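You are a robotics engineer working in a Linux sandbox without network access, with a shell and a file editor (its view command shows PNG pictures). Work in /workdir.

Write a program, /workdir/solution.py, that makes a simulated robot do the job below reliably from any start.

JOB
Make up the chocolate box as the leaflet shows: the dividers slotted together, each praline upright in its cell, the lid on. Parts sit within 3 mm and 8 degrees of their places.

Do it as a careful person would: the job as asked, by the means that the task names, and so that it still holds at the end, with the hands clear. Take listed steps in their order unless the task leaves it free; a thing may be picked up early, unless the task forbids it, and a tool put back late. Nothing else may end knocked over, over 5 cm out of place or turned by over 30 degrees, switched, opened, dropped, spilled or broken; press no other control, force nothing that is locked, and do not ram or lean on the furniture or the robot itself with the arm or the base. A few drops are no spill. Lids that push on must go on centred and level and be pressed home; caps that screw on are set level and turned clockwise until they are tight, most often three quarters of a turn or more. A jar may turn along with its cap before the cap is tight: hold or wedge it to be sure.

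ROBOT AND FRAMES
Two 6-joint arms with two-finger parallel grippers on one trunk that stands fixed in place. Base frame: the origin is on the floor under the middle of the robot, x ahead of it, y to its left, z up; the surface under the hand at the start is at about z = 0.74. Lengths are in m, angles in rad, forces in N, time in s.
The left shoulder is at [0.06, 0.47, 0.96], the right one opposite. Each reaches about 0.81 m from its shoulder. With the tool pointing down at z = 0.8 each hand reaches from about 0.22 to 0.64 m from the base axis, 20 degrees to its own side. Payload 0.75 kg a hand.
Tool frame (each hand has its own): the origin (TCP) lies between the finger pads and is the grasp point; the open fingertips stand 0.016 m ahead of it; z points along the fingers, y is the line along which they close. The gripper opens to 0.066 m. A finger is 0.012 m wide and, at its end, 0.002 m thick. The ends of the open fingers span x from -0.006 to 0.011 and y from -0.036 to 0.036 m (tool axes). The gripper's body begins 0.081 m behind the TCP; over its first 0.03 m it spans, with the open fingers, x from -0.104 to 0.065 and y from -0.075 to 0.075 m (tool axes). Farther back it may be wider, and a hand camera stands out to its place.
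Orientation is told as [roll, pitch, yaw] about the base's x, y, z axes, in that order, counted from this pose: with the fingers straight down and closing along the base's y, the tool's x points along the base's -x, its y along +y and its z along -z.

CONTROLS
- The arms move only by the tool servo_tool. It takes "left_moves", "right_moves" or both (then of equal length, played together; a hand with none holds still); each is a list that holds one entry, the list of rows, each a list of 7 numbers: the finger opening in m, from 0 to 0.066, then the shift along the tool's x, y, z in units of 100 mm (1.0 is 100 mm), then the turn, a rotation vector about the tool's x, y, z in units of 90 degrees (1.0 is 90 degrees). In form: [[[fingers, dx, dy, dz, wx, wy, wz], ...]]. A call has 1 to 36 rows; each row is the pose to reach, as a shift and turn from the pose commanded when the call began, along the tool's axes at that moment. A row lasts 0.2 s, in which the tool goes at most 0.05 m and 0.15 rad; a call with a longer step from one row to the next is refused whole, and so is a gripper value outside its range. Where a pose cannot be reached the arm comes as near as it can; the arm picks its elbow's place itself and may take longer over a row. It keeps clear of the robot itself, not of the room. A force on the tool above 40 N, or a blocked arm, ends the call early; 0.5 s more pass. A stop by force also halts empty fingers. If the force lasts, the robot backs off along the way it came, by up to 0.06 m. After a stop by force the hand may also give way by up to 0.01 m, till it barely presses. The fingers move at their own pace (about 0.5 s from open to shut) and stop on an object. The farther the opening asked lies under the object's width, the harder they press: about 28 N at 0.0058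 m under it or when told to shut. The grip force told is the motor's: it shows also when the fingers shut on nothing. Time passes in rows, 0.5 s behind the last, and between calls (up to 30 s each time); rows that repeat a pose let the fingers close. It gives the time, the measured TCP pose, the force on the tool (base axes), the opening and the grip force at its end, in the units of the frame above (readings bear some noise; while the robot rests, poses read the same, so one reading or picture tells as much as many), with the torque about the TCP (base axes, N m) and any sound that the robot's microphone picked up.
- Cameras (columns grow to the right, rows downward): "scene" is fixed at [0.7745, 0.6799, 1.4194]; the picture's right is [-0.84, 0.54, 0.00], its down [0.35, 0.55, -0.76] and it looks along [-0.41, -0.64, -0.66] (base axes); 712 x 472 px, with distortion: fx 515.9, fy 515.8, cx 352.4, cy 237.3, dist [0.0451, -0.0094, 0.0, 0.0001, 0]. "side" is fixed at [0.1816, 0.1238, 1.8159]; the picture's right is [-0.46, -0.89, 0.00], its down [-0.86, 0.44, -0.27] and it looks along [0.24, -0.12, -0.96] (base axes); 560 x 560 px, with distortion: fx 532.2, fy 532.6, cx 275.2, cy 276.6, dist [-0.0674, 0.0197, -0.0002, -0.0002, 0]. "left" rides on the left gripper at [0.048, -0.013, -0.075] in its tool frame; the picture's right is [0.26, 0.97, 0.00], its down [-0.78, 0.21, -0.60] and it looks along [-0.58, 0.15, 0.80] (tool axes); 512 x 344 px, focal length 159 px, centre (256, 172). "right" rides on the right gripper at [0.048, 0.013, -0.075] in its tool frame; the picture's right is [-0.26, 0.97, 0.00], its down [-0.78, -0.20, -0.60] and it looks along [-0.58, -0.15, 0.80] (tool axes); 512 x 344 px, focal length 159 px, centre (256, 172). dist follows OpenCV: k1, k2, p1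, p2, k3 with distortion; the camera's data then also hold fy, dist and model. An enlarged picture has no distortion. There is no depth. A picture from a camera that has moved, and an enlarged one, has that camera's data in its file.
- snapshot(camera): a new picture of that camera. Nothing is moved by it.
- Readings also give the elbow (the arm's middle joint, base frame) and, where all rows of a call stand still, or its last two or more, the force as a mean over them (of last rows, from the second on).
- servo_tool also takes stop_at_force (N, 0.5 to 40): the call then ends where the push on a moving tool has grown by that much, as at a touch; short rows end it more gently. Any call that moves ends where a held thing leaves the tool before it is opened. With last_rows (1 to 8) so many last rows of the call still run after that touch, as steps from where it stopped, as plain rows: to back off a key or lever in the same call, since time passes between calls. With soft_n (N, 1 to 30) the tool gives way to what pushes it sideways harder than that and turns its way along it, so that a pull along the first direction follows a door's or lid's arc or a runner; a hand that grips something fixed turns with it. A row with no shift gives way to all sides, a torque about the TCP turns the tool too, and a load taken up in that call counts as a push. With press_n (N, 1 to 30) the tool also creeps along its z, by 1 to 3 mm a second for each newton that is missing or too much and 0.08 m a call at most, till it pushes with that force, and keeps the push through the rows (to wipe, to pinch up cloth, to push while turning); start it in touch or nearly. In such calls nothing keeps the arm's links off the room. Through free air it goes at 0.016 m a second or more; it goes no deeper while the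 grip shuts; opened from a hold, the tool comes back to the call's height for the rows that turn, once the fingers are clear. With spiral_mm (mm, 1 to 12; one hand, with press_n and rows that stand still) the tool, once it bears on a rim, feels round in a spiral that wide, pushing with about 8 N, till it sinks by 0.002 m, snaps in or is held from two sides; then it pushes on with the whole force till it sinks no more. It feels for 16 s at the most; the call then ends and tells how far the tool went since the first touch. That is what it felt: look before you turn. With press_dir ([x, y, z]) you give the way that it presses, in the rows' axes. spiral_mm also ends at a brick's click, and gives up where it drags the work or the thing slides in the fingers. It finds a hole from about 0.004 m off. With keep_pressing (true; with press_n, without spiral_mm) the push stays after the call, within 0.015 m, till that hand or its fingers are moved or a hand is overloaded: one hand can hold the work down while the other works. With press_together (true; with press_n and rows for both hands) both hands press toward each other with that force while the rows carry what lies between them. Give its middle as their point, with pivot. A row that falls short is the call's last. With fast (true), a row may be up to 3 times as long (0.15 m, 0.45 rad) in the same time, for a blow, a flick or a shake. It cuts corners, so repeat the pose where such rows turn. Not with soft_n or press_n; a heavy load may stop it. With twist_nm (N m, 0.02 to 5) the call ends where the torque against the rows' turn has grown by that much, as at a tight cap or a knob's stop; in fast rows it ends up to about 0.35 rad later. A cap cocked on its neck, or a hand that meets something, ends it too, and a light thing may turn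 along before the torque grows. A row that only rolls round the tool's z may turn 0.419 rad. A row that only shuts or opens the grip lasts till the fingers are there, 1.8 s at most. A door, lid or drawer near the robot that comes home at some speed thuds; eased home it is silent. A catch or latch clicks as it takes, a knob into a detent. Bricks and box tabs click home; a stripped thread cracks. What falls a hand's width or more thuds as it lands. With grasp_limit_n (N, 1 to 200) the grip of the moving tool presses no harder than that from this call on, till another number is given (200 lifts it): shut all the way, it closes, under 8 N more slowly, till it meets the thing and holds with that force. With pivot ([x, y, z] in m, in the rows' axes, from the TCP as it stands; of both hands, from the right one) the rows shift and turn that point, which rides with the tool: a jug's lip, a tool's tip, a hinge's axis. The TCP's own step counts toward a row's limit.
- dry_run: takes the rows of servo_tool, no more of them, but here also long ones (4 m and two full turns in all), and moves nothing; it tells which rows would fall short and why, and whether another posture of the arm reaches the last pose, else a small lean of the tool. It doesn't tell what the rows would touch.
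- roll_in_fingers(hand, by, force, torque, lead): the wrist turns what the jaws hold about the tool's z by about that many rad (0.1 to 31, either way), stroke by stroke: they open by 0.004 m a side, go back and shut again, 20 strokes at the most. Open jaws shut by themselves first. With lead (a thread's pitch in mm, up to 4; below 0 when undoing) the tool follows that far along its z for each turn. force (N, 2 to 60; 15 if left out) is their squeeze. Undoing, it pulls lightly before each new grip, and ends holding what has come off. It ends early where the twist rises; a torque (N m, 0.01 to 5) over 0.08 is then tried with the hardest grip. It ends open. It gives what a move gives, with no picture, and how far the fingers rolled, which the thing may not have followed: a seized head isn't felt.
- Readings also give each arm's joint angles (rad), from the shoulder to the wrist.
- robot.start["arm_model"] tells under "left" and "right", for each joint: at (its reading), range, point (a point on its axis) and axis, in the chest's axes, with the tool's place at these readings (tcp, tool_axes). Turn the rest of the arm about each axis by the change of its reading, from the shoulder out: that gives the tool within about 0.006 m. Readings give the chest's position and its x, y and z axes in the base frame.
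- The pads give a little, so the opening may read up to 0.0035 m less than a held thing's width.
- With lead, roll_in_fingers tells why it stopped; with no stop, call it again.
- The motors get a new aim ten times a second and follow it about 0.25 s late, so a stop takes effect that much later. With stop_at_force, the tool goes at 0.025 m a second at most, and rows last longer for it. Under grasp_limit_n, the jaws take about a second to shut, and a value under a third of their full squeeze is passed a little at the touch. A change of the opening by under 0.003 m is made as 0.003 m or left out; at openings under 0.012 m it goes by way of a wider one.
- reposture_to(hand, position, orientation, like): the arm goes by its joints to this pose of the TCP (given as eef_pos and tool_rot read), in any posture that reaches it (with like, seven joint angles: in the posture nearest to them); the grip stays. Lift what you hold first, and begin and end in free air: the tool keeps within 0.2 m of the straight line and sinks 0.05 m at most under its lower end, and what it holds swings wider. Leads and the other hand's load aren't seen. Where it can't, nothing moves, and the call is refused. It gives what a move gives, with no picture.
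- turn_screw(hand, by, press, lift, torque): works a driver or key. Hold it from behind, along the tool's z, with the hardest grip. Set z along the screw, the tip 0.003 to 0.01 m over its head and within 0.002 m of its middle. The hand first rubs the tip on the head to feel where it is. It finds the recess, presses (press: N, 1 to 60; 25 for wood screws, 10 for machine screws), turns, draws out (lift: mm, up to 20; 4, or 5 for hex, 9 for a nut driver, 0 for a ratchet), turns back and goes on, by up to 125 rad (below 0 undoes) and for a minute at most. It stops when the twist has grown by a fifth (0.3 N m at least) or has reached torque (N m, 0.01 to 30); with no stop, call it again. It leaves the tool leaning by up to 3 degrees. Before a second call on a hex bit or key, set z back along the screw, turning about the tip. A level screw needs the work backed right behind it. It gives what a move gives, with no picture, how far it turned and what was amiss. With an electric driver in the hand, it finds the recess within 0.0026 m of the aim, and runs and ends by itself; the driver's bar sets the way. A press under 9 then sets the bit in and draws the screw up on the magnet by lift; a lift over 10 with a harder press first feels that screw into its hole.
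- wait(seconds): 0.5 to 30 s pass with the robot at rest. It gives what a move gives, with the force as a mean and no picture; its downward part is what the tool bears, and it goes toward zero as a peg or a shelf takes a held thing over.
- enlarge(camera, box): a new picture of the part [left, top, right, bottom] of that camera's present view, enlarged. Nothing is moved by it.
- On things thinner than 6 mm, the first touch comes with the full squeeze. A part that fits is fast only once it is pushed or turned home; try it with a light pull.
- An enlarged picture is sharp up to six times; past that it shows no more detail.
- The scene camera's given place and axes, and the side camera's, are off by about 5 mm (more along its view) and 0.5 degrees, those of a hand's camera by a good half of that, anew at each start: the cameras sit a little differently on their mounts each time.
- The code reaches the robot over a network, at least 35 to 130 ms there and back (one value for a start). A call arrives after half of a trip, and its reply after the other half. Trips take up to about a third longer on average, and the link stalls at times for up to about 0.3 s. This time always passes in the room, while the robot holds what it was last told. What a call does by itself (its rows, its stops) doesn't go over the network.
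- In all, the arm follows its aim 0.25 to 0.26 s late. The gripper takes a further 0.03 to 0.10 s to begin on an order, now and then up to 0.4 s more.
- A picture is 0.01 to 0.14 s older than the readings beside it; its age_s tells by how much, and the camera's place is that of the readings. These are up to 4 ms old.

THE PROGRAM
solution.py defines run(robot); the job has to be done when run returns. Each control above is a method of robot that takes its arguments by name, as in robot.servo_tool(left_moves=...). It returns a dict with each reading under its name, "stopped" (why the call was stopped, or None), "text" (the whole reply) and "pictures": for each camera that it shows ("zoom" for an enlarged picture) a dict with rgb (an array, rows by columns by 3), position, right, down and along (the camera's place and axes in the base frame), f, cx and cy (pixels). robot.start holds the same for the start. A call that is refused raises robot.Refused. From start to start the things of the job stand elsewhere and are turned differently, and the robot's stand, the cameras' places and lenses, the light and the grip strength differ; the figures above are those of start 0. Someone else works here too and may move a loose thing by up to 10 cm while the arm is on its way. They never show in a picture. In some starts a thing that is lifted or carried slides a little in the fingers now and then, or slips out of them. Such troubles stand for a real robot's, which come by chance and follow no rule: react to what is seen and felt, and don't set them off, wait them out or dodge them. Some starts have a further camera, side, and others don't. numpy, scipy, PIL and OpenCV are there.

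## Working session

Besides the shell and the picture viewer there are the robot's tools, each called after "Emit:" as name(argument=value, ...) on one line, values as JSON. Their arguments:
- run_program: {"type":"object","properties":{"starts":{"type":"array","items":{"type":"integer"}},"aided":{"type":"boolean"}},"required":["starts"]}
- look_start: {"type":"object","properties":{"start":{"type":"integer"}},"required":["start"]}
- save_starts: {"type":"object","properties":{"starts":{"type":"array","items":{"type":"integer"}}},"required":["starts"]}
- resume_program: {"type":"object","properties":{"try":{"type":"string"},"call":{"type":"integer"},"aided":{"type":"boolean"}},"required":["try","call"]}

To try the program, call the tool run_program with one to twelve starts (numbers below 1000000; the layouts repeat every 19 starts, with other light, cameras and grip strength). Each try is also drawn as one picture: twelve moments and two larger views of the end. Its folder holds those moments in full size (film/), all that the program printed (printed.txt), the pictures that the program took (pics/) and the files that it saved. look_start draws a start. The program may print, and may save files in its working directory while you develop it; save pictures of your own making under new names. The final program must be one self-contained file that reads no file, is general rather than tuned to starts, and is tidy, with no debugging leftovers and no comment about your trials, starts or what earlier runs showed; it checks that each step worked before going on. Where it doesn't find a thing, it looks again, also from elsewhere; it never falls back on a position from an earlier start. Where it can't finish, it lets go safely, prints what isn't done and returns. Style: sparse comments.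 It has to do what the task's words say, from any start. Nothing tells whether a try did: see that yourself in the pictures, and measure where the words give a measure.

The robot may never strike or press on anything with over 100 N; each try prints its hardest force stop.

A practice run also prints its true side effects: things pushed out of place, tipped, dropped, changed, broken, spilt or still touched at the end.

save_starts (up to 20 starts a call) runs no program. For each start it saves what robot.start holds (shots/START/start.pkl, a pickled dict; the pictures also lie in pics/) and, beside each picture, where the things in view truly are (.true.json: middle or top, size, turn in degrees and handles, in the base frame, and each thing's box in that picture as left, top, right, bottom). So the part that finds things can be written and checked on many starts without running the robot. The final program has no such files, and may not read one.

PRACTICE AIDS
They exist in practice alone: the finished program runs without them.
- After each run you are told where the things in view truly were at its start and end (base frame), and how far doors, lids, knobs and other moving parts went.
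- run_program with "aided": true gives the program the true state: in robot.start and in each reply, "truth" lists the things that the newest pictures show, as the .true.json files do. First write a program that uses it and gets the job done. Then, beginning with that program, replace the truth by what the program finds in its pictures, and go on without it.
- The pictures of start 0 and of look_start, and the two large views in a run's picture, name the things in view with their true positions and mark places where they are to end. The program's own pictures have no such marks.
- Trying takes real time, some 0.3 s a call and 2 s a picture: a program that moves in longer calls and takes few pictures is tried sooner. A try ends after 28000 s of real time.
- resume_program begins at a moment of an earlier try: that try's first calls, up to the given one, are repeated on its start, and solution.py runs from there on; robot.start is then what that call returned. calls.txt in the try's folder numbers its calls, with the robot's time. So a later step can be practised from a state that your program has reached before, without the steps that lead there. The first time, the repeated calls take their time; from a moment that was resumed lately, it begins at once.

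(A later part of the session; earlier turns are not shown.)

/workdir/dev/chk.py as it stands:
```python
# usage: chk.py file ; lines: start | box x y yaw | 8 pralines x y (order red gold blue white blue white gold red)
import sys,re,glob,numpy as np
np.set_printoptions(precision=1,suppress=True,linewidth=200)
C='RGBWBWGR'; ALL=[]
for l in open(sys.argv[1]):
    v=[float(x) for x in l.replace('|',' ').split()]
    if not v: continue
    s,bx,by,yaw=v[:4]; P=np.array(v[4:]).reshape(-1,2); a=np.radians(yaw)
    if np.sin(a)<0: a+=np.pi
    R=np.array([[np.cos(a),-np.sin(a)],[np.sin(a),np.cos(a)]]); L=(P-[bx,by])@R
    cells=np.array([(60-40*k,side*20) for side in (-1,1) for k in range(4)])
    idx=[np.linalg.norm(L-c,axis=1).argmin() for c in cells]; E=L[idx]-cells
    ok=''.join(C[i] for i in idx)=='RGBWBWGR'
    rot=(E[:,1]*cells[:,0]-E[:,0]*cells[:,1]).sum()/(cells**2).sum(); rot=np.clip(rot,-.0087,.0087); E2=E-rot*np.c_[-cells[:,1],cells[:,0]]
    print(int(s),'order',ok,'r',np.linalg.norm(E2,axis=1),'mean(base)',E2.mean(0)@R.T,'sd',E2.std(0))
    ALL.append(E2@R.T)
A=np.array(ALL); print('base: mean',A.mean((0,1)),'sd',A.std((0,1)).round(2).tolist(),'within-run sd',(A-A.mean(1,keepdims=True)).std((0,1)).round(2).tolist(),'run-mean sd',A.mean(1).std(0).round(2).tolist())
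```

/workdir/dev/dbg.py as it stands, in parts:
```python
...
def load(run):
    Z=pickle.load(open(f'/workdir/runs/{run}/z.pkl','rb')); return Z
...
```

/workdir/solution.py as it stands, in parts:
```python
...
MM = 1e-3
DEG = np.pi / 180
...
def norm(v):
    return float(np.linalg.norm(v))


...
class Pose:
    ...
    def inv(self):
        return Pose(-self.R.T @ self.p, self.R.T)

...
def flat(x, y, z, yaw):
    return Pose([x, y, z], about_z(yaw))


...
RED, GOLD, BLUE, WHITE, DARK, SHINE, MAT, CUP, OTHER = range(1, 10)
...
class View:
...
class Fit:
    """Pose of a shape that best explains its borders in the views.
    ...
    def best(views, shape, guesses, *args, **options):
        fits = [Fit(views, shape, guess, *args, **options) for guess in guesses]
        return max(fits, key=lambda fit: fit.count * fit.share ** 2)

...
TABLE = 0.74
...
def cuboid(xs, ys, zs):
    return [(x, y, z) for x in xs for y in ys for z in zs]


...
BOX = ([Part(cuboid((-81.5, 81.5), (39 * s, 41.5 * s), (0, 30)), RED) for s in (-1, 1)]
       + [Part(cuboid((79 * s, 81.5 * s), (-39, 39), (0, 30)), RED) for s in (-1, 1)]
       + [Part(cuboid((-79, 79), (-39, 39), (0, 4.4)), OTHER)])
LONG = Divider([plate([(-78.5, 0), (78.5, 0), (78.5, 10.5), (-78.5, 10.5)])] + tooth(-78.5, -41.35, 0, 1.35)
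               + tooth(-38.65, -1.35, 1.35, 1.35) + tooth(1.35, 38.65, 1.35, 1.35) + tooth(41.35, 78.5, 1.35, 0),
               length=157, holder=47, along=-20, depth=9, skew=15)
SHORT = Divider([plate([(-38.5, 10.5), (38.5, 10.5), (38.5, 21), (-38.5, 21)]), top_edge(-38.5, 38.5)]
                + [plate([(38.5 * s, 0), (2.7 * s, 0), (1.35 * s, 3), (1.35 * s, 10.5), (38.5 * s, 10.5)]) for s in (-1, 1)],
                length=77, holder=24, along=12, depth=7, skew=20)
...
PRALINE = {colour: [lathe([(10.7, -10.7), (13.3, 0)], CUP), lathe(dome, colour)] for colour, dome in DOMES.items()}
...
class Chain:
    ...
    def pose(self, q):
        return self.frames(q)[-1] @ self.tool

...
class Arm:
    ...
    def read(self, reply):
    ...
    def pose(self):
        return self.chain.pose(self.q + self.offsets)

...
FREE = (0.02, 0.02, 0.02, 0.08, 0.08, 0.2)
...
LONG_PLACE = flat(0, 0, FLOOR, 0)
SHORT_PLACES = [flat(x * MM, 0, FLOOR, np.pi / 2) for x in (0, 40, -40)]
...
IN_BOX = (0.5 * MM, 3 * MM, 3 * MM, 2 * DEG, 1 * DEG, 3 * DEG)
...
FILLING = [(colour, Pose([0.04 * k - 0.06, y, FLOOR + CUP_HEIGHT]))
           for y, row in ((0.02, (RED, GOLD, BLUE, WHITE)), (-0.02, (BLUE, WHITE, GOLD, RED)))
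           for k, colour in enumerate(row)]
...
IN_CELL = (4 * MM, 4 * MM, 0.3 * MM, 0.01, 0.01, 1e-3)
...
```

```bash
cd /workdir && cat > dev/r064.txt <<'E'
299 314 -2 90 | 294 -62 333 19 294 57 294 18 333 -22 333 -61 294 -23 333 58
321 294 28 -67 | 290 90 305 54 321 16 336 -21 253 75 269 38 283 1 298 -37
322 361 85 150 | 320 131 354 112 389 92 334 78 299 97 422 73 369 58 403 38
323 315 29 -90 | 295 -30 297 9 335 9 335 -31 294 89 296 48 336 49 336 89
324 370 43 90 | 351 -18 351 23 389 22 391 -18 350 102 351 61 391 64 390 101
325 312 30 -90 | 332 90 292 10 292 91 333 -30 331 9 292 52 332 50 293 -30
326 363 56 150 | 404 8 370 28 389 62 335 48 300 68 424 43 356 83 320 103
327 388 82 150 | 346 129 381 109 327 94 451 70 416 90 361 75 395 55 429 35
328 314 21 -89 | 296 -40 295 0 294 80 294 40 334 -1 335 -40 335 40 334 79
329 409 70 -31 | 368 117 417 43 348 83 382 64 437 77 471 57 402 98 450 21
330 366 60 -31 | 324 109 372 33 303 74 338 54 393 66 427 46 358 87 407 11
E
python3 dev/chk.py dev/r064.txt
cat > dev/y5.py <<'E'
import sys,json,glob,numpy as np,cv2
sys.path.insert(0,'/workdir')
from final_v6 import *
from PIL import Image
np.set_printoptions(precision=1,suppress=True,linewidth=200)
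packed=[(LONG,LONG_PLACE)]+[(SHORT,p) for p in SHORT_PLACES]+[(PRALINE[c],p) for c,p in FILLING]
def V(f):
    p=json.load(open(f[:-3]+'json')); p['rgb']=np.array(Image.open(f).convert('RGB')); return View(p)
ims=[]
for s,x,y,a in ((299,.308,.007,-90),(300,.343,.104,-44),(328,.308,.030,-89)):
    fs=sorted(glob.glob(f'runs/064_start{s}/pics/*.png'))
    k=[i for i,f in enumerate(fs) if f.endswith('_left.png')][-1]
    views=[]
    for f in fs[k-4:k-2]:
        v=V(f); g=flat(x,y,TABLE,a*DEG)
        b=Fit.best([v],BOX,[g@Pose(np.array(q)*MM) for q in cuboid((-15,0,15),(-15,0,15),(-10,10))],[RED],FREE,(20,12,6,3),4*MM).pose
        b=Fit([v],BOX,b,[RED],FREE,(4,2,1),others=[(sh,b@p) for sh,p in packed]).pose
        v.pose=b.inv@v.pose; views.append(v)
    ims.append(np.vstack([cv2.imread(fs[k-4]),cv2.imread(fs[k-2]),cv2.imread(fs[-1])]))
    rest=lambda p:[(BOX,Pose())]+[(sh,at) for sh,at in packed if at is not p]
    print(s,'pralines',np.array([norm((Fit(views,PRALINE[c],p,[CUP,c],IN_CELL,(6,3,1.5,1),others=rest(p)).pose.p-p.p)[:2])*1e3 for c,p in FILLING]))
    for p in SHORT_PLACES:
        f=Fit(views,SHORT,p,[SHINE,GOLD],IN_BOX,others=rest(p)); m=(p.inv@f.pose).vector; print('   short',p.p[0],m[:3]*1e3,m[3:]/DEG,round(f.share,2))
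B=flat(.348,.095,0,-44*DEG)
print('300 listed',np.array([min(norm((B.inv@np.r_[q*MM,0]-p.p)[:2]) for c,p in FILLING)*1e3 for q in np.array([319,150,348,123,376,94,405,67,320,95,349,66,376,38]).reshape(-1,2)]))
cv2.imwrite('v/a.png',np.hstack(ims))
E
python3 dev/y5.py; cat runs/064_start*/printed.txt | sort | uniq -c; cmp solution.py final_v6.py && echo same
```

```text
299 order True r [0.8 1.3 1.1 1.6 1.  0.1 0.9 0.3] mean(base) [-0.5  0. ] sd [0.7 0.5]
321 order True r [1.2 0.2 1.5 1.3 0.9 1.4 0.9 2. ] mean(base) [ 0.4 -1. ] sd [0.4 0.5]
322 order True r [1.6 0.5 0.8 1.1 0.4 0.5 0.6 0.2] mean(base) [ 0.2 -0.1] sd [0.7 0.3]
323 order True r [1.  1.  0.  0.  1.  1.4 2.  1. ] mean(base) [ 0.5 -0. ] sd [0.5 0.9]
324 order True r [2.1 1.4 1.6 1.3 0.9 2.2 0.9 1.1] mean(base) [ 0.5 -0.9] sd [0.9 0.7]
325 order True r [0.1 0.  1.4 0.9 1.  2.  0.  0.9] mean(base) [0.1 0.2] sd [0.8 0.6]
326 order True r [1.2 0.4 1.9 1.  1.3 1.  0.7 1.1] mean(base) [-0.7 -0.6] sd [0.4 0.4]
327 order True r [0.2 0.5 0.9 1.1 1.1 0.5 0.5 1.1] mean(base) [0.3 0.1] sd [0.6 0.4]
328 order True r [2.2 1.7 2.2 1.3 1.  0.8 1.2 1.7] mean(base) [ 0.6 -1.2] sd [0.5 0.5]
329 order True r [0.9 0.6 0.6 0.5 0.9 1.1 1.1 1.2] mean(base) [0.4 0. ] sd [0.4 0.7]
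330 order True r [1.3 1.4 0.9 0.7 1.3 0.9 0.9 0.8] mean(base) [-0.8 -0. ] sd [0.6 0.5]
base: mean [ 0.1 -0.3] sd [0.76, 0.78] within-run sd [0.59, 0.61] run-mean sd [0.49, 0.5]
299 pralines [0.8 0.8 0.3 1.5 0.3 0.7 1.1 0.1]
   short 0.0 [ 0.4 -0.1  0.3] [0.5 0.1 0.6] 0.98
   short 0.04 [0.2 0.2 0.3] [ 0.6 -0.  -0.3] 0.98
   short -0.04 [0.5 0.7 0.5] [ 2.1  0.1 -3.6] 0.99
300 pralines [1.7 0.3 1.8 0.7 0.8 0.3 1.1 1.2]
   short 0.0 [-0.4  0.7  0.7] [ 2.5 -0.  -0.2] 0.95
   short 0.04 [-0.3  0.6  0.6] [ 2.4  0.1 -0.4] 0.93
   short -0.04 [-0.4  0.5  0.6] [1.4 0.  0. ] 1.0
328 pralines [1.6 1.2 1.5 0.6 0.7 0.5 1.3 0.6]
   short 0.0 [-0.4  0.7  0.2] [ 0.8  0.  -3.4] 0.95
   short 0.04 [0.1 0.3 0.2] [0.2 0.  0.1] 0.96
   short -0.04 [-0.1  0.5  0.3] [ 0.8  0.1 -0.4] 0.98
300 listed [1.1 0.6 1.5 0.7 0.6 0.9 1.6]
      1 Backing off: stopped in row 3 (right hand): the held thing left the tool.
      1 Backing off: stopped in row 5 (right hand): the held thing left the tool.
     12 The chocolate box is made up.
same
```

View /workdir/v/a.png

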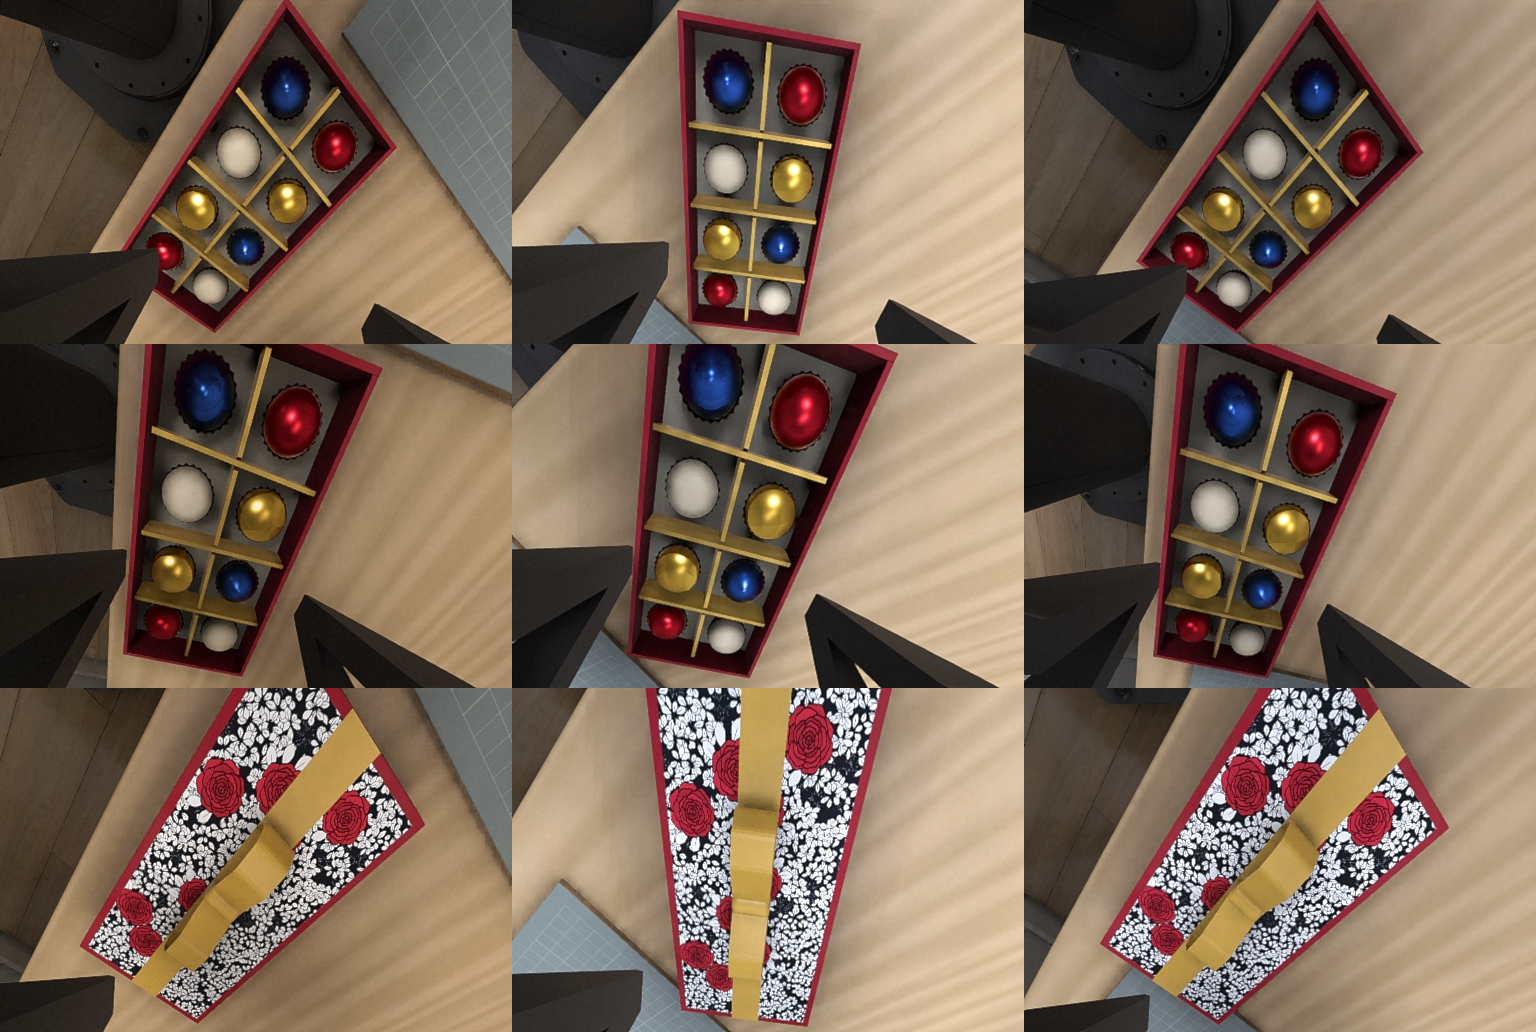

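```bash
cd /workdir && cmp solution.py final_v6.py && echo identical && python3 -c "import ast;ast.parse(open('solution.py').read());print('parses')" && wc -l solution.py && grep -nE "open\(|truth|pickle|imread|imwrite|np\.load|np\.save" solution.py | head
```

```text
identical
parses
2368 solution.py
```

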